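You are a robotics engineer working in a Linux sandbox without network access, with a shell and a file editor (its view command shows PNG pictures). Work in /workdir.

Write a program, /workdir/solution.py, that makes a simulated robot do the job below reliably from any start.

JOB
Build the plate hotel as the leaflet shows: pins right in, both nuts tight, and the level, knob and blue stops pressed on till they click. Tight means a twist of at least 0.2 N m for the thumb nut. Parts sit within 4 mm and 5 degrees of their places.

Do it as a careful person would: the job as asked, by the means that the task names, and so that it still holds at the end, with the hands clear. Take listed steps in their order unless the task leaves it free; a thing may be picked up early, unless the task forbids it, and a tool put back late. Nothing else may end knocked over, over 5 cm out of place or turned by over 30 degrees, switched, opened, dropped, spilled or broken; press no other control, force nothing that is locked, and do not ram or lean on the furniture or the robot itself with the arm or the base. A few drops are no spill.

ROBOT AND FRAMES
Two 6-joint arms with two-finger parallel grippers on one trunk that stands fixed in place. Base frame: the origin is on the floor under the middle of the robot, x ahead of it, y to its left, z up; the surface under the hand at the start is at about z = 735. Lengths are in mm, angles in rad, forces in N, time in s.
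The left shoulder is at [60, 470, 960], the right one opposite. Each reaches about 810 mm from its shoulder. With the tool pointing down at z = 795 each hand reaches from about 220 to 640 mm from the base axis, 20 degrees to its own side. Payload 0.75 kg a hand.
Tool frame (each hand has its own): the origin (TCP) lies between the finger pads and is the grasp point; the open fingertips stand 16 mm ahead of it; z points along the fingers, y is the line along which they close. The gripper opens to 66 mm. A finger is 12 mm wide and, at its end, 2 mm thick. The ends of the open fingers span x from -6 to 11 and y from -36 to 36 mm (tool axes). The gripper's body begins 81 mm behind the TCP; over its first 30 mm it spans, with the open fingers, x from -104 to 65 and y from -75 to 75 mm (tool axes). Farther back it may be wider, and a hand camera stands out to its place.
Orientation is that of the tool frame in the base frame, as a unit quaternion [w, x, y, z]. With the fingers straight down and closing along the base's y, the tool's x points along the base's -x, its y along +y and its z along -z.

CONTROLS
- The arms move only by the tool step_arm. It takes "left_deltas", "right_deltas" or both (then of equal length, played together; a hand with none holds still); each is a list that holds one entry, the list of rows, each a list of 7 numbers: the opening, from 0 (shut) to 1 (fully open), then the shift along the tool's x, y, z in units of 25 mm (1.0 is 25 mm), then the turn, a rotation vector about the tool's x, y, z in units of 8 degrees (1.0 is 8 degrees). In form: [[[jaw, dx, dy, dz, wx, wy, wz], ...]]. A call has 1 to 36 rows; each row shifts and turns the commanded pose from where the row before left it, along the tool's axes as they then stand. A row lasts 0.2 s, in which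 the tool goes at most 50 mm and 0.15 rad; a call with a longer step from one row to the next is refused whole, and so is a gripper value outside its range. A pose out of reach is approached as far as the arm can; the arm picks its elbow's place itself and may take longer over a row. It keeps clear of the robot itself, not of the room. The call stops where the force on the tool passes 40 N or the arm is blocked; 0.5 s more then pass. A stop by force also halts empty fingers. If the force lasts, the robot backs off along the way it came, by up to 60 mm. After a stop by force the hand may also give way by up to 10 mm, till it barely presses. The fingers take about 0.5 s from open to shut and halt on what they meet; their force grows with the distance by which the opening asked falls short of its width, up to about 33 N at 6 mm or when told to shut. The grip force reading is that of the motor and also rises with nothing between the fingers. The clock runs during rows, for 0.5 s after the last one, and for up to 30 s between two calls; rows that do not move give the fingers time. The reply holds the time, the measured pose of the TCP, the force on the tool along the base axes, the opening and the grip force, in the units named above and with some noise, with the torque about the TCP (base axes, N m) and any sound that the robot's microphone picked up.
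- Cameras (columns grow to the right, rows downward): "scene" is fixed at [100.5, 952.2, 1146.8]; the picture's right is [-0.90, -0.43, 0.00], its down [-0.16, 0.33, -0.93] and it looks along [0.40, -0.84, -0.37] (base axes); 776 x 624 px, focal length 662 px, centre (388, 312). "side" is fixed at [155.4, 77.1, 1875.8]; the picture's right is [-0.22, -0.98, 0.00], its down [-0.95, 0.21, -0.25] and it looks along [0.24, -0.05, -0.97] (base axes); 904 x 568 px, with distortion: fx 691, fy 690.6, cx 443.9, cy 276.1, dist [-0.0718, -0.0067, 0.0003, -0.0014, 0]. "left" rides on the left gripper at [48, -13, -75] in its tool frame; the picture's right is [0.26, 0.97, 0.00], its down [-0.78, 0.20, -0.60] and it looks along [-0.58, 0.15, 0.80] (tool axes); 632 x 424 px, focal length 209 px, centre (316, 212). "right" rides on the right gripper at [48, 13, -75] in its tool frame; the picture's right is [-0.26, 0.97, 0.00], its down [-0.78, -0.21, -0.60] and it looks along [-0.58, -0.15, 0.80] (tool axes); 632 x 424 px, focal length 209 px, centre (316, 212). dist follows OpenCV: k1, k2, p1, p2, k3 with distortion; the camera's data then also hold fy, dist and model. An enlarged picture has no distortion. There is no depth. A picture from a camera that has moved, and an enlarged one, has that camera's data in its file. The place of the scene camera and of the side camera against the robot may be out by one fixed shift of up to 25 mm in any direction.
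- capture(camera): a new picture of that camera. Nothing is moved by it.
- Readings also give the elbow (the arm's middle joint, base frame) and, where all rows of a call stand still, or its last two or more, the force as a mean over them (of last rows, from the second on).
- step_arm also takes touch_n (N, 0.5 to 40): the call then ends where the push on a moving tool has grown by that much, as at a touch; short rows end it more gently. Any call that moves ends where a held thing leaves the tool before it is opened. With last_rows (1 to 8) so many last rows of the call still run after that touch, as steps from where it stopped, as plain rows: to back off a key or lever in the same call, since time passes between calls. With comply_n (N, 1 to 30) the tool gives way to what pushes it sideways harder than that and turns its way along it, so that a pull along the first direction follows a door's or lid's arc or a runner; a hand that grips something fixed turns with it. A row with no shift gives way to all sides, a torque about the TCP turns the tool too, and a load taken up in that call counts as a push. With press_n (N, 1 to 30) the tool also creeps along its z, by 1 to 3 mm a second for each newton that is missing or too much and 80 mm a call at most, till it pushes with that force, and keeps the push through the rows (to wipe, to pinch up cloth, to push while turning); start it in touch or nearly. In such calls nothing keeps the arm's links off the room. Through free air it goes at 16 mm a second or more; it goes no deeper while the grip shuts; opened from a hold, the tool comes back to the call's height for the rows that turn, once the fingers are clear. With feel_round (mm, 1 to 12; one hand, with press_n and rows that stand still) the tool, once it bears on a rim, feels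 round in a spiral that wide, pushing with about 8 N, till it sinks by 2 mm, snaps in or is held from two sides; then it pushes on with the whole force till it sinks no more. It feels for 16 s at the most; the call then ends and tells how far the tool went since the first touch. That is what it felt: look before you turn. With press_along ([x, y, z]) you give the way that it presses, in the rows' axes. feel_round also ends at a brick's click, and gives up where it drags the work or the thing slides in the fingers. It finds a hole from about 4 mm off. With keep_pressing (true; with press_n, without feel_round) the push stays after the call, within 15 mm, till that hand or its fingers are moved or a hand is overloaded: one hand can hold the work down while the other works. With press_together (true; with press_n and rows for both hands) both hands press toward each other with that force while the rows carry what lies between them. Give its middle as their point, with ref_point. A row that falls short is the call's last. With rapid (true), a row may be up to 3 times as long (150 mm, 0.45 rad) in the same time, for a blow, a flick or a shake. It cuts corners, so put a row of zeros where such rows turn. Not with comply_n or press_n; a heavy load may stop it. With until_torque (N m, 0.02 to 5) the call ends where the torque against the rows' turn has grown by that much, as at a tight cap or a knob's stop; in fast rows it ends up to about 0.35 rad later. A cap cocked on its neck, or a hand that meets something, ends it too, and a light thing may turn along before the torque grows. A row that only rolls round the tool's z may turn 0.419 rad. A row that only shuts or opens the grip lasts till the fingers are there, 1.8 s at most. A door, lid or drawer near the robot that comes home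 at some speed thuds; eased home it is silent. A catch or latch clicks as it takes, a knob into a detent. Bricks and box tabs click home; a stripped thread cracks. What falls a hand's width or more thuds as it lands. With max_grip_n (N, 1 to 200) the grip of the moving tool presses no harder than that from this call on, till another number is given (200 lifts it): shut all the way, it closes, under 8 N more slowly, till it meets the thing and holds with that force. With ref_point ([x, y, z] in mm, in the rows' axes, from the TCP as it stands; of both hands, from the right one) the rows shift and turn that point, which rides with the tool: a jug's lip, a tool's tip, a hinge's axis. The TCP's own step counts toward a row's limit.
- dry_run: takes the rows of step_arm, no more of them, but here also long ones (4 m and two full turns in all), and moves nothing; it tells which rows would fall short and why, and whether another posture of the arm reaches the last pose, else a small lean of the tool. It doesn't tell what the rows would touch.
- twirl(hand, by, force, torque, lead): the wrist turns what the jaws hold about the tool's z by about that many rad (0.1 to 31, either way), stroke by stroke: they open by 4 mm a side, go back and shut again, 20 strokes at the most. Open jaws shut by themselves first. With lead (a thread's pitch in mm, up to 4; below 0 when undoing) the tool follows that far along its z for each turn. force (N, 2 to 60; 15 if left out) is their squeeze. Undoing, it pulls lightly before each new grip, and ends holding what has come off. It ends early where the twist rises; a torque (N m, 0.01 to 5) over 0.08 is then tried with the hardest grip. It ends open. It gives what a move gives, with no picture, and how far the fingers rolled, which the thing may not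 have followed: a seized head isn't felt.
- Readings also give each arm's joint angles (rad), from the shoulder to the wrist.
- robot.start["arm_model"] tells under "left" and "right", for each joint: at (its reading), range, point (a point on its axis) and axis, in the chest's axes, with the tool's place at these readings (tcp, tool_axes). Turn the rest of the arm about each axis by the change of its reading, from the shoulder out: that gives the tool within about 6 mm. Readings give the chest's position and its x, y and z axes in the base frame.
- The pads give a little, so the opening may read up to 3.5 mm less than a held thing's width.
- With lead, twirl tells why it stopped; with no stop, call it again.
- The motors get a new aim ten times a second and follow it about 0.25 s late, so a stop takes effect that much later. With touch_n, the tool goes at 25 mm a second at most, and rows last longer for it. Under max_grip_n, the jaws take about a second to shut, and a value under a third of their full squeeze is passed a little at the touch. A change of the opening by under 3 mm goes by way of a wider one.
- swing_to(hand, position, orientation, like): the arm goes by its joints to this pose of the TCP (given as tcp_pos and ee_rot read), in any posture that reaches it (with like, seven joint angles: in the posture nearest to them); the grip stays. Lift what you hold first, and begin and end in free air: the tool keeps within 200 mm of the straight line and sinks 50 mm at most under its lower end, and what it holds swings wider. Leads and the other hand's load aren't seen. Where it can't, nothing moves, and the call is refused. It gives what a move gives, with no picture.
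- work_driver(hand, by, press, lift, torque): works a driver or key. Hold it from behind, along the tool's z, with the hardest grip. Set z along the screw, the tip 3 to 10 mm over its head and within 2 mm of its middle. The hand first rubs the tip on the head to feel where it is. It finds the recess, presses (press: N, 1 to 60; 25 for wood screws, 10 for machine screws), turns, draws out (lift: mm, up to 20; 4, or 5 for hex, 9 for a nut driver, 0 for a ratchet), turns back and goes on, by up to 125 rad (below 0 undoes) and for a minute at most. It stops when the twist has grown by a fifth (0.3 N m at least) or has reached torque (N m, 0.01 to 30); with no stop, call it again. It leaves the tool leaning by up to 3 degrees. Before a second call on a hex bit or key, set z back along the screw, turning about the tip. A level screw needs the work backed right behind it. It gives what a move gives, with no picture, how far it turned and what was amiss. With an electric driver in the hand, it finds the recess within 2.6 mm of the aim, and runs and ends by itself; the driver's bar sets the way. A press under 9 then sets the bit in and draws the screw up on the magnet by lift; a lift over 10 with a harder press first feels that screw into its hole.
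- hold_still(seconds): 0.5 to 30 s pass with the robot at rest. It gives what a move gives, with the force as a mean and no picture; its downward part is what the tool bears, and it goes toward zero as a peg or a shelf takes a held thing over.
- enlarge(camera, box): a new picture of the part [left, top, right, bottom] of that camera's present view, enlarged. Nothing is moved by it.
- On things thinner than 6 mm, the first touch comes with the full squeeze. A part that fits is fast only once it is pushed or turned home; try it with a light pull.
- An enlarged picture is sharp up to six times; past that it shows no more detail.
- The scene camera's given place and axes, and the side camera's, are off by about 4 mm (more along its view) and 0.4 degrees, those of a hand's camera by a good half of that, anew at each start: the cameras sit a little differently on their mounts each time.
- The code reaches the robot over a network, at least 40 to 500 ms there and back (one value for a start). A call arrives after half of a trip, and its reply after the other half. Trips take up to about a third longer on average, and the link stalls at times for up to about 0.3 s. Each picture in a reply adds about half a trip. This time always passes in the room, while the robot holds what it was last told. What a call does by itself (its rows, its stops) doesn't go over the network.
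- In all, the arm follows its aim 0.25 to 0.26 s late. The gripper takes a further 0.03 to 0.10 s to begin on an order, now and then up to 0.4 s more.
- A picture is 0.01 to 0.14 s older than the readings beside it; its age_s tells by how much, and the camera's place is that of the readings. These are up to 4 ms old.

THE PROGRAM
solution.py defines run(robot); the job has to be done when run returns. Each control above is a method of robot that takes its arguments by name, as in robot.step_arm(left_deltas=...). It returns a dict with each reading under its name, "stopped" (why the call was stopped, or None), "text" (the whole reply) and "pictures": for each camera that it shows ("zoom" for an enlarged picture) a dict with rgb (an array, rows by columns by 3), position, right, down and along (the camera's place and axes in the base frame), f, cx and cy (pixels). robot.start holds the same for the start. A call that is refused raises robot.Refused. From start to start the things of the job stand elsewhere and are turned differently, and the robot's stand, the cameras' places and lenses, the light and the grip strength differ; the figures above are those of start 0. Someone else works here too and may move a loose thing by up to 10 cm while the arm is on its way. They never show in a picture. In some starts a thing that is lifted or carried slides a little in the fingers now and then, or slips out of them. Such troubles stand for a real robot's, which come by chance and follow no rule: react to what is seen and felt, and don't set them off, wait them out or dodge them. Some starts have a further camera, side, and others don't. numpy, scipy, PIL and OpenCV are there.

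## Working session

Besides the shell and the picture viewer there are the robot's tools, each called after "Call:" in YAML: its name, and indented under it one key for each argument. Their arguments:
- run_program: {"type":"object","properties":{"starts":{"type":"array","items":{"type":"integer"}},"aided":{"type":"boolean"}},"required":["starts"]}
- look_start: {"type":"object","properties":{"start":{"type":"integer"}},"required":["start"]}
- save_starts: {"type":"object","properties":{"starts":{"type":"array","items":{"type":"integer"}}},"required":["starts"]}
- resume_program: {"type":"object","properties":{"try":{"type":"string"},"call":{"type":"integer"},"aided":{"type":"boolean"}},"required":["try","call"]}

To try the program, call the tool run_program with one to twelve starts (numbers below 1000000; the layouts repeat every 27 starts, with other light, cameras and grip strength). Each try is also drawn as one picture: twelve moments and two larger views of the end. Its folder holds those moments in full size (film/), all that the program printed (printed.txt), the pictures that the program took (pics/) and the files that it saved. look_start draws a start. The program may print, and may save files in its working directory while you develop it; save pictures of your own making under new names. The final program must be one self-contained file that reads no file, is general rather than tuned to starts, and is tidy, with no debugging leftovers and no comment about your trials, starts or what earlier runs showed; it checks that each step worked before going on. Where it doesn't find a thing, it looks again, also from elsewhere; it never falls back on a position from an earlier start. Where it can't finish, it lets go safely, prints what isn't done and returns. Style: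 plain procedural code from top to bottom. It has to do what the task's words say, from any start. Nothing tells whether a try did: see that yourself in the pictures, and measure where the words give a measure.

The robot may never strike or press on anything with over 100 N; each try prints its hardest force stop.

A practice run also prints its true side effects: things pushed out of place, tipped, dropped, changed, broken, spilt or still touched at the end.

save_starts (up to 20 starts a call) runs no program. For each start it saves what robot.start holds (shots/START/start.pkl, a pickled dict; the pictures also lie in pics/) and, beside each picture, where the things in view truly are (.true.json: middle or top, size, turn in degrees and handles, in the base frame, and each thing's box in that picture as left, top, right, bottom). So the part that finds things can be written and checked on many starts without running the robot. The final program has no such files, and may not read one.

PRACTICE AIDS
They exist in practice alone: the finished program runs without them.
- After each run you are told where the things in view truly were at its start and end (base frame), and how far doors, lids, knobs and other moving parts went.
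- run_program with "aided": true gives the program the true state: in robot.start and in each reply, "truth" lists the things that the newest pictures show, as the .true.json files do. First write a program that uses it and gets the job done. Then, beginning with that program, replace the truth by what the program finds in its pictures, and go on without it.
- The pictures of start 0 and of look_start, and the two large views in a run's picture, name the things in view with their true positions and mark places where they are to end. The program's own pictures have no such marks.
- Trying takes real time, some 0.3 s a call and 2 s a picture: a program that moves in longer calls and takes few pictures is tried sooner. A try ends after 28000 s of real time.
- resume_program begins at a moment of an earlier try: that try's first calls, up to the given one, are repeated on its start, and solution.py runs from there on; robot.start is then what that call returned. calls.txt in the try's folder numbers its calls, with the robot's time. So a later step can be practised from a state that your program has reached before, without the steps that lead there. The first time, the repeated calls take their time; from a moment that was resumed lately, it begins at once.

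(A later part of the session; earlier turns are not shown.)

```bash
cd /workdir && ls && wc -l src/* && ls dev && ls runs | tail -20
```

```text
data
dev
pics
runs
shots
solution.py
src
start0
v
    92 src/a_base.py
   144 src/b_shape.py
   138 src/c_parts.py
   160 src/d_fit.py
   111 src/e_track.py
   186 src/f_arm.py
   174 src/g_plan.py
   142 src/h_look.py
   267 src/i_find.py
   242 src/j_grip.py
   375 src/k_work.py
    76 src/l_nut.py
   139 src/m_site.py
    90 src/z_run.py
  2336 total
allplan.sh
build.py
dims.py
dims2.py
draw.py
dumps.py
err3.pkl
errfit.py
ev.sh
extra.py
geo1.py
geo2.py
geo3.py
harness.py
kin0.py
lag.py
lg.sh
load.py
mk.sh
models0.py
mont.py
obs_hand.pkl
ortho.py
ov.py
plan_pic.py
plot.py
replay.py
sh.sh
stat.py
sub.py
t_col.py
t_fall.py
t_fall2.py
t_find.py
t_plan.py
top.py
tp.py
x_drop.py
x_drop2.py
x_survey.py
031_start22
031_start26
031_start27
031_start28
031_start36
031_start38
031_start42
031_start48
032_start12
032_start17
032_start23
032_start3
032_start5
032_start9
033_start12
033_start17
033_start23
033_start3
033_start5
033_start9
```

```bash
cd /workdir && cat src/a_base.py src/b_shape.py src/c_parts.py
```

```text
"""Builds the plate hotel.

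The hand cameras fit edge models of the parts to their pictures. Every grip and
every fit is planned against a model of the room, steered by those pictures and
checked before the next one begins. Lengths are in mm, angles in rad.
"""
import functools
import itertools
from types import SimpleNamespace as Record

import cv2
import numpy as np
from numpy import cos, pi, radians, sin
from numpy.linalg import inv, norm
from scipy.spatial import ConvexHull
from scipy.spatial.transform import Rotation

cv2.setNumThreads(1)
EX, EY, EZ = np.eye(3)


# ---------------------------------------------------------------- poses

def rot_x(a):
    return np.array([[1, 0, 0], [0, cos(a), -sin(a)], [0, sin(a), cos(a)]])


def rot_y(a):
    return np.array([[cos(a), 0, sin(a)], [0, 1, 0], [-sin(a), 0, cos(a)]])


def rot_z(a):
    return np.array([[cos(a), -sin(a), 0], [sin(a), cos(a), 0], [0, 0, 1]])


def turn(vector):
    return cv2.Rodrigues(np.array(vector, float))[0]


def turn_vector(R):
    return Rotation.from_matrix(R[:3, :3]).as_rotvec()


def pose(R=np.eye(3), p=(0, 0, 0)):
    T = np.eye(4)
    T[:3, :3] = R
    T[:3, 3] = p
    return T


def shift(x, y=None, z=None):
    return pose(p=x if y is None else (x, y, z))


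def twist_pose(d):
    return pose(turn(d[3:]), d[:3])


def screw_pose(d):
    """The pose that a steady motion by the twist d ends in."""
    return np.linalg.matrix_power(twist_pose(d / 64), 64)


def twist_of(T):
    return np.r_[T[:3, 3], turn_vector(T)]


def apply(T, points):
    return np.asarray(points, float) @ T[:3, :3].T + T[:3, 3]


def blend(A, B, t):
    return pose(A[:3, :3] @ turn(t * turn_vector(A[:3, :3].T @ B[:3, :3])),
                A[:3, 3] + t * (B[:3, 3] - A[:3, 3]))


def unit(v):
    return v / np.maximum(norm(v, axis=-1, keepdims=True), 1e-12)


def ramp(value, lo, hi):
    return np.clip((value - lo) / (hi - lo), 0, 1).astype(np.float32)


def wrap(a):
    return (a + pi) % (2 * pi) - pi


def yaw_of(T):
    return np.arctan2(T[1, 0], T[0, 0])


# ---------------------------------------------------------------- shapes
# A shape is a set of convex solids. Its edge samples are rows of
# [point, tangent, normal of one face, normal of the other, solid, smooth].

def axis_frame(axis):
    """Maps (u, v, along) to x, y, z for a solid drawn out along x, y or z."""
    return {"x": np.array([EY, EZ, EX]), "y": np.array([EX, EZ, EY]), "z": np.eye(3)}[axis]


def hull(corners, step=2.5):
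    """The convex solid with these corners."""
    corners = np.array(corners, float)
    skin = ConvexHull(corners)
    planes, rows = skin.equations * [1, 1, 1, -1], []
    for i, k in itertools.product(range(len(planes)), range(3)):
        j = skin.neighbors[i, k]
        n1, n2 = planes[i, :3], planes[j, :3]
        if i < j and n1 @ n2 < 0.9999:
            a, b = corners[np.delete(skin.simplices[i], k)]
            count = int(round(norm(b - a) / step - 0.3))
            rows += [np.r_[a + (b - a) * (m + 0.5) / count, unit(b - a), n1, n2, 0, n1 @ n2 > 0.9]
                     for m in range(count)]
    return Record(planes=np.unique(planes.round(5), axis=0), samples=np.array(rows).reshape(-1, 14),
                  cones=[], corners=corners)


def prism(axis, outline, lo, hi, step=2.5):
    """A convex outline drawn out from lo to hi along the axis."""
    return hull(np.array([(*p, h) for p in outline for h in (lo, hi)]) @ axis_frame(axis), step)


def box(x0, x1, y0, y1, z0, z1, step=2.5):
    x0, x1, y0, y1 = min(x0, x1), max(x0, x1), min(y0, y1), max(y0, y1)
    return prism("z", [(x0, y0), (x1, y0), (x1, y1), (x0, y1)], z0, z1, step)


def circle_samples(F, centre, r, h, n1, n2, smooth, step=1.5):
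    a = np.linspace(0, 2 * pi, max(12, int(2 * pi * r / step)), endpoint=False)
    out = np.c_[cos(a), sin(a), 0 * a]
    return np.c_[(out * r + [*centre, h]) @ F, np.c_[-sin(a), cos(a), 0 * a] @ F,
                 (out * n1[0] + EZ * n1[1]) @ F, (out * n2[0] + EZ * n2[1]) @ F,
                 0 * a, smooth + 0 * a]


def lathe(axis, centre, profile):
    """A convex round solid; the profile lists (radius, height) from bottom to top."""
    F, P = axis_frame(axis), np.array(profile, float)
    side = np.diff(P, axis=0)
    normals = np.vstack([[0, -1], unit(np.c_[side[:, 1], -side[:, 0]]), [0, 1]])
    samples = [circle_samples(F, centre, *P[i], normals[i], normals[i + 1],
                              normals[i] @ normals[i + 1] > 0.6) for i in range(len(P))]
    a = np.arange(8) * pi / 4
    ring = np.c_[cos(a), sin(a)] * P[:, 0].max() + centre
    solid = prism(axis, ring, P[0, 1], P[-1, 1], step=1e3)
    solid.samples = np.vstack(samples)
    solid.cones = [(F, np.array([*centre, 0.0]), P[i], P[i + 1], normals[i + 1])
                   for i in range(len(side)) if norm(side[i]) > 2]
    return solid


def rounded(r, lo, hi, below, above):
    """The profile of a cylinder whose rims are rounded by these radii."""
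    arc = radians([15, 45, 75])
    bottom = [(r - below * (1 - sin(a)), lo + below * (1 - cos(a))) for a in [0, *arc[1:2], pi / 2]]
    top = [(r - above * (1 - cos(a)), hi - above * (1 - sin(a))) for a in [0, *arc[1:2], pi / 2]]
    return (bottom if below else [(r, lo)]) + (top if above else [(r, hi)])


def hole(axis, centre, r, h, facing):
    """The rim of a hole in a face that looks along (+1) or against (-1) the axis."""
    samples = circle_samples(axis_frame(axis), centre, r, h, (0, facing), (0, facing), 0)
    return Record(planes=None, samples=samples, cones=[])


def print_on(solid):
    """The rims of the solid's faces across y, as mere lines on the faces of another."""
    S = solid.samples[np.abs(solid.samples[:, 4]) < 0.5]
    S[:, 6:12] = np.sign(S[:, 1:2]) * np.tile(EY, 2)
    return Record(planes=None, samples=S, cones=[])


def make_shape(items):
    solids = [s for s in items if s.planes is not None]
    samples, cones = [], []
    for i, item in enumerate(solids + [s for s in items if s.planes is None]):
        samples.append(item.samples + np.eye(14)[12] * i)
        cones += [(i, *c) for c in item.cones]
    shape = Record(planes=np.vstack([s.planes for s in solids]), cones=cones,
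                   first=np.cumsum([0] + [len(s.planes) for s in solids[:-1]]),
                   corners=[s.corners for s in solids])
    shape.lo, shape.hi = np.vstack(shape.corners).min(0), np.vstack(shape.corners).max(0)
    S = np.vstack(samples)
    point, n1, n2 = S[:, :3], S[:, 6:9], S[:, 9:12]
    past1, past2 = [depth_outside(shape, point + 0.4 * (a - b)) < 0 for a, b in ((n1, n2), (n2, n1))]
    outside = depth_outside(shape, point + 0.4 * (n1 + n2)) > 0
    seam = ((n1 * n2).sum(1) < 0.6) & outside & (past1 != past2)
    shape.all_samples = S
    shape.kept = (outside | (past1 != past2)) & ~seam
    shape.samples = S[shape.kept]
    return shape


def middle_of(shape):
    return (shape.lo + shape.hi) / 2


def depth_outside(shape, points):
    """About how far the points lie outside the shape (negative inside)."""
    height = points @ shape.planes[:, :3].T - shape.planes[:, 3]
    return np.maximum.reduceat(height, shape.first, axis=1).min(1)


def sight_blocked(shape, eye, points, grow=-0.2):
    """For each point and solid, whether the solid stands between the eye and the point."""
    N = shape.planes[:, :3].astype(np.float32)
    room = (shape.planes[:, 3] + grow - N @ eye).astype(np.float32)
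    rate = (points - eye).astype(np.float32) @ N.T
    t = room / np.where(np.abs(rate) < 1e-6, 1e-6, rate)
    enter = np.maximum.reduceat(np.where(rate <= -1e-6, t, 0), shape.first, axis=1)
    leave = np.minimum.reduceat(np.where(rate > -1e-6, t, 1), shape.first, axis=1)
    return enter < np.minimum(leave, 1)


def facing_edges(shape, eye):
    """The edge samples that face the eye (shape frame); the last column marks outlines."""
    S = shape.samples
    view = unit(eye - S[:, :3])
    f1, f2 = (S[:, 6:9] * view).sum(1), (S[:, 9:12] * view).sum(1)
    outline = np.minimum(f1, f2) < 0
    keep = (np.maximum(f1, f2) > 0.02) & (outline | (S[:, 13] == 0))
    rows = [np.c_[S[:, :13], outline][keep]]
    for i, F, centre, a, b, n in shape.cones:
        e = F @ eye - centre
        c = (n @ a - n[1] * e[2]) / max(n[0] * np.hypot(e[0], e[1]), 1e-9)
        if abs(c) < 1:
            count = int(norm(b - a) / 1.5)
            along = a + (b - a) * (np.arange(count)[:, None] + 0.5) / count
            for angle in np.arctan2(e[1], e[0]) + np.arccos(c) * np.array([1, -1]):
                B = np.array([[cos(angle), sin(angle), 0], EZ])
                rest = np.r_[unit(b - a) @ B @ F, n @ B @ F, n @ B @ F, i, 1]
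                rows.append(np.c_[(along @ B + centre) @ F, np.tile(rest, (count, 1))])
    return np.vstack(rows)


# ---------------------------------------------------------------- the kit and the robot's body

TABLE = 735.0
BOTH = (-1, 1)
PAD = np.array([2.8, 0, 11.0])


def peg(centre, r, lo, hi, axis="z"):
    return lathe(axis, centre, [(r, lo), (r, hi - 1.8), (r - 1, hi)])


def foot_solids():
    solids = [box(-165, 165, -100, 100, 0, 14, 4), lathe("z", (-135.3, -59.8), [(16.7, 14), (16.7, 20)]),
              hole("z", (-135.3, -59.8), 13.4, 20, 1)]
    end_wall = (31.3, 14), (31.3, 54), (27.2, 54), (25.5, 51), (25.5, 14)
    long_wall = (14, 14), (14, 54), (9.3, 54), (7.6, 51), (7.6, 14)
    for x, s in itertools.product((-60, 60), BOTH):
        solids += [prism("y", [(x + s * a, z) for a, z in end_wall], 61.8, 89.8),
                   prism("x", [(75.8 + s * a, z) for a, z in long_wall], x - 25.5, x + 25.5),
                   hole("y", (x, 34), 3.5, 75.8 + s * 14, s)]
    for s in BOTH:
        solids.append(box(138 + s * 18, 138 + s * 15.4, -74.8, -44.8, 14, 30))
        solids += [box(138 + s * 15.4, 138 + s * 2.9, -59.8 + t * 15, -59.8 + t * 12.4, 14, 30) for t in BOTH]
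    return solids


def upright_solids():
    solids = [box(-25, 25, -6.9, 6.9, 0, 75.7), box(-9, 9, -6.9, 6.9, 115.8, 146.2),
              box(-9, 9, -6.9, 6.9, 172.3, 185.2), peg((0, 0), 2.9, 185.2, 208)]
    for s in BOTH:
        solids += [box(s * 9, s * 25, -6.9, 6.9, 75.7, 185.2), hole("y", (0, 20), 3.4, s * 6.9, s)]
    for top in (71.7, 142):
        solids.append(box(-19.7, 19.7, -16.4, -13.6, top - 20.3, top))
        solids += [box(s * 16.7, s * 19.7, -13.6, -6.9, top - 20.3, top) for s in BOTH]
    return solids


def nest_solids():
    solids = [box(-15, 15, -85.5, 85.5, 21.8, 29.8), box(-24, 24, -85.5, -81.7, 0, 21.8),
              box(-15, 15, 80.3, 85.5, 0, 21.8), peg((0, -74.6), 2.9, 29.8, 40)]
    for s, (outer, inner) in itertools.product(BOTH, ((-63.2, -44), (73.6, 54.4))):
        solids += [box(s * 15, s * 47, outer, inner, 24.7, 29.4), box(s * 44.6, s * 47, outer, inner, 29.4, 37.1),
                   box(s * 28, s * 44.6, outer, outer - 2.4 * np.sign(outer), 29.4, 37.1)]
    return solids


def bar_solids():
    return [box(-85, 85, -13, 13, 0, 10), peg((0, 0), 4, 10, 22)] + [hole("z", (x, 0), 4, 10, 1) for x in (-60, 60)]


def pin_solids():
    a = np.arange(6) * pi / 3
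    return [prism("y", np.c_[cos(a), sin(a)] * 9.2, -30, 0, 1.5), peg((0, 0), 2.9, 0, 29, "y")]


def post_solids():
    wall = (6.4, 43.7), (6.4, 58), (4.1, 58), (2.5, 56.4), (2.5, 43.7)
    return ([box(-15, 15, -12, 12, 0, 40, 1.5), box(-26.6, 26.6, -6.4, 6.4, 40, 43.7, 1.5)]
            + [prism("x", [(s * a, z) for a, z in wall], -26.6, 26.6, 1.5) for s in BOTH]
            + [box(s * 25.2, s * 26.6, -2.5, 2.5, 43.7, 58, 1.5) for s in BOTH])


def finger_solids(s):
    """One finger, in the tool frame, with the gripper shut."""
    def section(z, back, front, outer):
        return [(x, s * y, z) for x in (back, front) for y in (0.095 * (16 - z), outer)]
    knee = section(-39.5, -21.2, 19.2, 25.5)
    return [hull(section(15.7, -1.7, 7.8, 2.0) + knee, 1.0),
            hull(knee + section(-47, -25, 26.5, 27) + section(-53, -26, 26, 27) + section(-59, -21.5, 21.4, 27), 3.0),
            box(-18.9, 18.9, s * 7.7, s * 26.1, -78, -59, 1.0)]


def hand_solids():
    bracket = (-116, -106), (-104, -84), (-60, -100), (-36, -108), (-36, -130), (-72, -132)
    return [box(-31, 31, -76, 76, -95, -74), box(-36, 25, -25, 25, -135, -95), box(30, 68, -27, 27, -90, -64),
            prism("y", bracket, -26, 26), lathe("z", (0, 0), [(40, -235), (40, -130)])]


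def laid_down(shape, R):
    """The pose in which the shape, turned by R, touches the table."""
    return pose(R, -np.r_[R[:2] @ middle_of(shape), (shape.samples[:, :3] @ R[2]).min()])


def make_kind(solids, rest=np.eye(4), symmetry=1, axis=EZ, tilts=(-60, 60), falls=(), **grips):
    """rest is the pose on the table, and falls are the turns by which the part may lie otherwise.

    A grip is (point, closing line, width). The fine ones fit the part; the rough ones move it
    on the table, and the spare ones do so when it has fallen.
    tilts bound the tool's lean at the seat, positive with the camera on top.
    """
    shape = make_shape(solids)
    return Record(shape=shape, rest=rest, falls=[laid_down(shape, R) for R in falls], grips=grips, tilts=radians(tilts),
                  turns=[pose(turn(axis * 2 * pi * k / symmetry)) for k in range(symmetry)])


def round_kind(solids, height, width, tilts=(-55, 55), length=18, side=90):
    return make_kind(solids, symmetry=24, tilts=tilts, falls=[rot_y(-radians(side)), rot_y(pi)],
                     fine=[((0, 0, height), EY, width)],
                     spare=[((0, 0, length - 7.5), EY, width), ((0, 0, length / 2), EZ, length)])


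HOLDER = [box(-30, 30, -14.2, 14.2, -6, -0.6, 1.5), box(-26.8, 26.8, -6.3, 6.3, -0.6, 11.5, 1.5)]
TARGET_IN_HOLDER = make_shape(HOLDER + [box(-23, 23, -2, 2, 11.5, 60, 1.5)])
FINGERS = {s: make_shape(finger_solids(s)) for s in BOTH}
HAND = make_shape(hand_solids())
LIMB = make_shape([lathe("z", (0, 0), [(44, -30), (44, 310)])])
KINDS = {
    "foot": make_kind(foot_solids(), fine=[((x, 75.8, 42), EY, 28) for x in (-60, 60)]
                      + [((138, -59.8, 23), EY, 30), ((138, -59.8, 23), EX, 36)]
                      + [((-135.3, -59.8, 20.5), rot_z(k * pi / 4) @ EX, 33.4) for k in range(4)]),
    "upright": make_kind(upright_solids(), pose(rot_x(-pi / 2), (0, -92.6, 6.9)),
                         fine=[((0, -2, 100), EX, 50)], tilts=(45, 100)),
    "pin": make_kind(pin_solids(), shift(0, 15, 8), 6, EY, (0, 50),
                     fine=[((0, -18, 1), EX, 18.4)], spare=[((0, -0.5, 0), EY, 59), ((0, 15, 0), EX, 5.8)]),
    "bar": make_kind(bar_solids(), symmetry=2,
                     fine=[((x, 0, 8), EY, 26) for x in (-22, 22)], rough=[((0, 0, 17.5), EX, 8)]),
    "nut": round_kind([lathe("z", (0, 0), [(7.8, 0), (7.8, 6.8)]), lathe("z", (0, 0), [(13, 6.8), (13, 17), (12, 18)]),
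                       hole("z", (0, 0), 3.1, 18, 1), hole("z", (0, 0), 3.1, 0, -1)], 13, 26, (-48, 0)),
    "knob": round_kind([lathe("z", (0, 0), [(10.9, 0), (10.9, 12.8)]), hole("z", (0, 0), 4.2, 0, -1),
                        lathe("z", (0, 0), [(10.9, 12.8)] + rounded(16, 17.1, 29, 0, 3.5))], 22, 32, (-55, 0), 29, 82),
    "nest": make_kind(nest_solids(), fine=[((0, y, 26), EX, 30) for y in (30, 10)], tilts=(19, 42),
                      rough=[((s * 33, y, 27), EY, 19.2) for s in BOTH for y in (-53.6, 64)]),
    "stop": round_kind([lathe("z", (0, 0), rounded(9, 0, 18, 1, 1.7)), hole("z", (0, 0), 3.3, 0, -1)], 11.5, 18),
    "post": make_kind(post_solids(), symmetry=2,
                      fine=[((0, 0, 34), EY, 24), ((0, 0, 49), EY, 12.8)],
                      rough=[((0, 0, 50), EX, 53.2)], spare=[((0, 0, 22), EX, 30), ((0, 0, 26), EY, 24)],
                      falls=[rot_y(radians(-73)), rot_x(pi / 2), rot_y(pi)]),
    "level": round_kind([lathe("z", (0, 0), rounded(13, 0, 18, 1.8, 1))]
                        + [hole("z", (0, 0), r, 18, 1) for r in (2.7, 11.1)], 16, 26),
    "holder": make_kind(HOLDER),
    "target": make_kind([box(-23, 23, -2, 2, 0, 60, 1.5), print_on(box(-17, 17, -2, 2, 21.2, 55.2, 1.5))],
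                        shift(0, 0, 6), 2, falls=[rot_x(pi / 2)], fine=[((0, 0, 46), EY, 4)], spare=[((0, 0, 40), EX, 46)]),
    "leaflet": make_kind([box(-209, 209, 0, 3, 0, 304, 5)], pose(rot_x(radians(-29.5)), (0, 0, 2))),
    "unseen": make_kind([box(170, 900, -800, 800, TABLE, TABLE + 90, 1e3),
                         prism("y", [(620, TABLE), (750, TABLE + 320), (950, TABLE + 320), (950, TABLE)], -800, 800, 1e3)]),
    "stand": make_kind([box(-300, 170, -690, 690, TABLE - 60, TABLE + 100, 1e3)]
                       + [lathe("z", (60, s * 470), [(95, TABLE + 100), (95, TABLE + 260)]) for s in BOTH]),
}
```

```bash
cd /workdir && cat src/d_fit.py src/e_track.py
```

```text
# ---------------------------------------------------------------- fitting shapes to pictures
# Poses here are in the camera's frame: x right, y down, z along the view.

def make_picture(raw):
    rgb = np.asarray(raw["rgb"])[..., :3]
    tone = np.log(cv2.GaussianBlur(rgb.astype(np.float32), (0, 0), 0.7) + 25)
    return Record(rgb=rgb, tone=tone, f=float(raw["f"]), size=np.array(rgb.shape[1::-1]),
                  centre=np.array([raw["cx"], raw["cy"]]) - 0.5,
                  pose=pose(Rotation.from_matrix(np.array([raw["right"], raw["down"], raw["along"]]).T)
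                            .as_matrix(), raw["position"]))


def project(picture, points):
    return points[..., :2] / np.maximum(points[..., 2:], 1e-3) * picture.f + picture.centre


def in_picture(picture, points, margin=4):
    uv = project(picture, points)
    return (points[..., 2] > 20) & (uv > margin).all(-1) & (uv < picture.size - 1 - margin).all(-1)


def read_pixels(image, uv):
    flat = uv.reshape(len(uv), -1, 2).astype(np.float32)
    found = cv2.remap(image, flat, None, cv2.INTER_LINEAR, borderMode=cv2.BORDER_REPLICATE)
    return found.reshape(uv.shape[:-1] + image.shape[2:])


def unhidden(points, blockers):
    """Which camera-frame points no blocker (shape, pose, margin) hides."""
    free = np.ones(len(points), bool)
    for shape, T, margin in blockers:
        back = inv(T)
        eye, local = back[:3, 3], apply(back, points)
        rate = np.where(np.abs(local - eye) < 1e-6, 1e-6, local - eye)
        t = np.sort([(shape.lo - 2 * margin - eye) / rate, (shape.hi + 2 * margin - eye) / rate], axis=0)
        near = free & (np.maximum(t[0].max(1), 0) < np.minimum(t[1].min(1), 1))
        if near.any():
            free[near] = ~sight_blocked(shape, eye, local[near], margin).any(1)
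    return free


def edges_in_view(pictures, bodies, T, blockers, spacing=3.5):
    """The visible edge samples of bodies [(shape, pose in T's frame)].

    Rows of [point, tangent, sort, index of the sharpest picture of it]. The sort is 1 for
    an outline, 2 for a hole or a printed line and else 0.
    """
    rows = []
    for i, (shape, B) in enumerate(bodies):
        eye = inv(T @ B)[:3, 3]
        S = facing_edges(shape, eye)
        X = apply(T @ B, S[:, :3])
        which, scale = np.full(len(S), -1), np.zeros(len(S))
        for k in np.argsort([p.f for p in pictures]):
            seen = in_picture(pictures[k], X)
            which[seen], scale[seen] = k, pictures[k].f / X[seen, 2]
        keep = np.arange(len(S)) * 0.618034 % 1 < 2 * scale / spacing
        if keep.any():
            S, X, which = S[keep], X[keep], which[keep]
            own = sight_blocked(shape, eye, S[:, :3])
            keep = ~(own & (S[:, 12:13] != np.arange(own.shape[1]))).any(1)
            others = [(s, T @ C, -0.2) for j, (s, C) in enumerate(bodies) if j != i]
            keep[keep] = unhidden(X[keep], list(blockers) + others)
            sort = np.where(S[:, 12] < own.shape[1], S[:, 13], 2)
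            rows.append(np.c_[apply(B, S[:, :3]), S[:, 3:6] @ B[:3, :3].T, sort, which][keep])
    return np.vstack(rows + [np.zeros((0, 8))])


def edge_geometry(picture, S, T):
    """Pixel, normal and the normal's rate of change with a twist of T, for each sample."""
    X, D = apply(T, S[:, :3]), S[:, 3:6] @ T[:3, :3].T
    tangent = D[:, :2] - X[:, :2] * D[:, 2:] / X[:, 2:]
    usable = norm(tangent, axis=1) > 0.25
    normal = unit(tangent) @ [[0, 1], [-1, 0]]
    slope = np.c_[normal, -(normal * X[:, :2]).sum(1) / X[:, 2]] * picture.f / X[:, 2:] @ T[:3, :3]
    return project(picture, X), normal, np.c_[slope, np.cross(S[:, :3], slope)], usable


def edge_peaks(picture, uv, normal, reach):
    """Where along each normal the picture has an edge, and how distinct it is (0 to 1)."""
    across = np.arange(-reach - 2, reach + 3.0)
    tangent = normal @ [[0, 1], [-1, 0]]
    grid = (uv[:, None, None] + across[None, :, None, None] * normal[:, None, None]
            + np.array([-1.5, 0, 1.5])[None, None, :, None] * tangent[:, None, None])
    tone = read_pixels(picture.tone, grid)
    mean = tone.mean(2)
    step = norm(mean[:, 2:] - mean[:, :-2], axis=2) / 2
    skew = norm(tone[:, 1:-1, 2] - tone[:, 1:-1, 0], axis=2) / 3
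    left, mid, right = step[:, :-2], step[:, 1:-1], step[:, 2:]
    peak = (mid >= left) & (mid > right) & (skew[:, 1:-1] < 0.5 * mid + 0.004)
    offset = across[2:-2] + 0.5 * (left - right) / np.minimum(left - 2 * mid + right, -1e-6) * peak
    strength = np.maximum(mid - 0.015, 0)
    return offset, peak * strength / (strength + 0.06)


def edge_equations(pictures, S, T, width):
    """Soft matches of the samples to picture edges about width pixels off."""
    J, miss, weight = np.zeros((len(S), 6)), np.zeros(len(S)), np.zeros(len(S))
    usable = np.zeros(len(S), bool)
    for k, picture in enumerate(pictures):
        mine = S[:, 7] == k
        if mine.any():
            uv, normal, J[mine], usable[mine] = edge_geometry(picture, S[mine], T)
            offset, strength = edge_peaks(picture, uv, normal, int(2.5 * width + 1))
            belief = strength * np.exp(-0.5 * (offset / width) ** 2)
            total = belief.sum(1)
            miss[mine] = (belief * offset).sum(1) / (total + 1e-9)
            weight[mine] = total / (total + 0.25) * usable[mine]
    return J, miss, weight, usable


def slide_to_fit(picture, shape, T, blockers, spread):
    """T slid to where most of the shape's edges meet the picture's.

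    It slides along its own axes, and along the twist by which the covariance spread moves it most.
    """
    S = edges_in_view([picture], [(shape, np.eye(4))], T, blockers, 2.5)
    S = S[::len(S) // 150 + 1]
    if len(S) < 8:
        return T
    J = edge_geometry(picture, S, T)[2]
    rates, twists = np.linalg.eig(spread @ J.T @ J / len(S))
    loosest = twists[:, rates.real.argmax()].real
    loosest = loosest / np.percentile(np.abs(J @ loosest), 80)
    moves = [shift(axis * d) for axis in np.eye(3) for d in np.arange(-12, 12, 0.6)]
    moves += [screw_pose(loosest * d) for d in np.arange(-45, 45, 1.2)]
    rows = np.vstack([np.c_[apply(M, S[:, :3]), S[:, 3:6] @ M[:3, :3].T, S[:, 6:]] for M in moves])
    return T @ moves[edge_equations([picture], rows, T, 1)[2].reshape(len(moves), -1).sum(1).argmax()]


def fit_pose(pictures, bodies, T, spread, blockers=(), widths=(6, 4, 3, 2, 1.4, 1), prior=None):
    """Moves T so that the bodies' edges meet those in the pictures.

    spread gives the prior's deviations for a twist of T (or its covariance). Returns the
    pose, its covariance, the count of outline samples and the share of them that was matched,
    a score for the edges found, and a proof that also counts those not found against it.
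    """
    prior = T if prior is None else prior
    spread = np.asarray(spread, float)
    belief = inv(spread if spread.ndim == 2 else np.diag(spread ** 2))
    result = Record(pose=T, cov=inv(belief), match=0.0, count=0, score=0.0, proof=0.0)
    for stage, width in enumerate(widths):
        if stage % 2 == 0:
            S = edges_in_view(pictures, bodies, T, blockers)
            if len(S) < 8:
                return result
        for _ in range(3):
            J, miss, weight, usable = edge_equations(pictures, S, T, width)
            w = weight / (1.5 * max(width, 1)) ** 2
            info = (J.T * w) @ J + belief
            step = np.linalg.solve(info, J.T @ (w * miss) - belief @ twist_of(inv(prior) @ T))
            T = T @ twist_pose(step)
            if np.abs(J @ step).mean() < 0.05 * width:
                break
    outline = usable & (S[:, 6] == 1)
    return Record(pose=T, cov=inv(info), count=int(outline.sum()), score=float(weight.sum()),
                  proof=float(weight.sum() - 0.25 * (usable & (S[:, 6] > 0)).sum()),
                  match=float((weight[outline] > 0.4).mean()) if outline.any() else 0.0)


# ---------------------------------------------------------------- where everything is
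# Arms, cameras and things are nodes of a tree; each has a pose in its parent. One Kalman
# filter holds the errors of all these poses, six for a node. An arm's are its joint offsets.

room = Record()


def adjoint(T):
    A = np.kron(np.eye(2), T[:3, :3])
    A[:3, 3:] = np.cross(T[:3, 3], T[:3, :3].T).T
    return A


def spread_at(frame, spread):
    """The covariance of a twist whose deviations are given in another frame of the same body."""
    A = adjoint(frame) * spread
    return A @ A.T


def add_node(parent, local, spread, **more):
    count = len(room.cov)
    node = Record(slot=slice(count, count + 6), parent=parent, local=local, basis=np.eye(6), offsets=None)
    vars(node).update(more)
    room.cov = np.pad(room.cov, (0, 6))
    room.cov[node.slot, node.slot] = np.diag(np.square(spread))
    room.nodes.append(node)
    return node


def place(node):
    return node.local if node.parent is None else place(node.parent) @ node.local


def rates(node):
    """How the node's twist, in its own frame, depends on the filter's errors."""
    if node is None:
        return np.zeros((6, len(room.cov)))
    J = adjoint(inv(node.local)) @ rates(node.parent)
    J[:, node.slot] += node.basis
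    return J


def relative(node, base):
    """The node's pose as seen from base, and the rates of that pose."""
    Z = place(node) if base is None else inv(place(base)) @ place(node)
    return Z, rates(node) - adjoint(inv(Z)) @ rates(base)


def correct(H, S, change, cov):
    """Takes in that the quantity with rates H and covariance S changed and now has this covariance."""
    gain = room.cov @ H.T @ inv(S)
    errors = gain @ change
    room.cov = room.cov - gain @ (S - cov) @ gain.T
    room.cov = (room.cov + room.cov.T) / 2
    for node in room.nodes:
        if node.offsets is None:
            node.local = node.local @ twist_pose(errors[node.slot])
        else:
            node.offsets = node.offsets + errors[node.slot]
            node.local = tool_pose(node, node.q + node.offsets)


def measure(node, base, Z, noise):
    """Takes in that the node stands at Z in base, give or take the covariance noise."""
    believed, H = relative(node, base)
    S = H @ room.cov @ H.T + noise
    correct(H, S, twist_of(inv(believed) @ Z), np.zeros((6, 6)))


def loosen(node, noise, kept=1.0):
    """Lets the node's own pose stray by the covariance noise; kept is the share that it remembers."""
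    room.cov[node.slot] *= kept
    room.cov[:, node.slot] *= kept
    room.cov[node.slot, node.slot] += noise


def hand_over(node, parent):
    """From now on the node rides with this parent."""
    local, H = relative(node, parent)
    A = np.eye(len(room.cov))
    A[node.slot] = H
    room.cov = A @ room.cov @ A.T
    node.parent, node.local = parent, local


def add_thing(kind, parent, local, spread=(0,) * 6):
    thing = add_node(parent, local, spread, kind=kind, shape=KINDS[kind].shape, built=False, fast=False,
                     fallen=False, home=None)
    room.things.append(thing)
    return thing


def body_of(thing):
    return thing.shape, place(thing)


def centre_of(thing):
    return apply(place(thing), middle_of(thing.shape))


def upright_frame(thing):
    """The frame at the thing's middle that has the room's axes, in the thing's own frame."""
    return pose(place(thing)[:3, :3].T, middle_of(thing.shape))


def things_of(kind, built=False):
    return [t for t in room.things if t.kind == kind and t.built == built]


def rides_on(thing, node):
    return thing is not None and (thing is node or rides_on(thing.parent, node))
```

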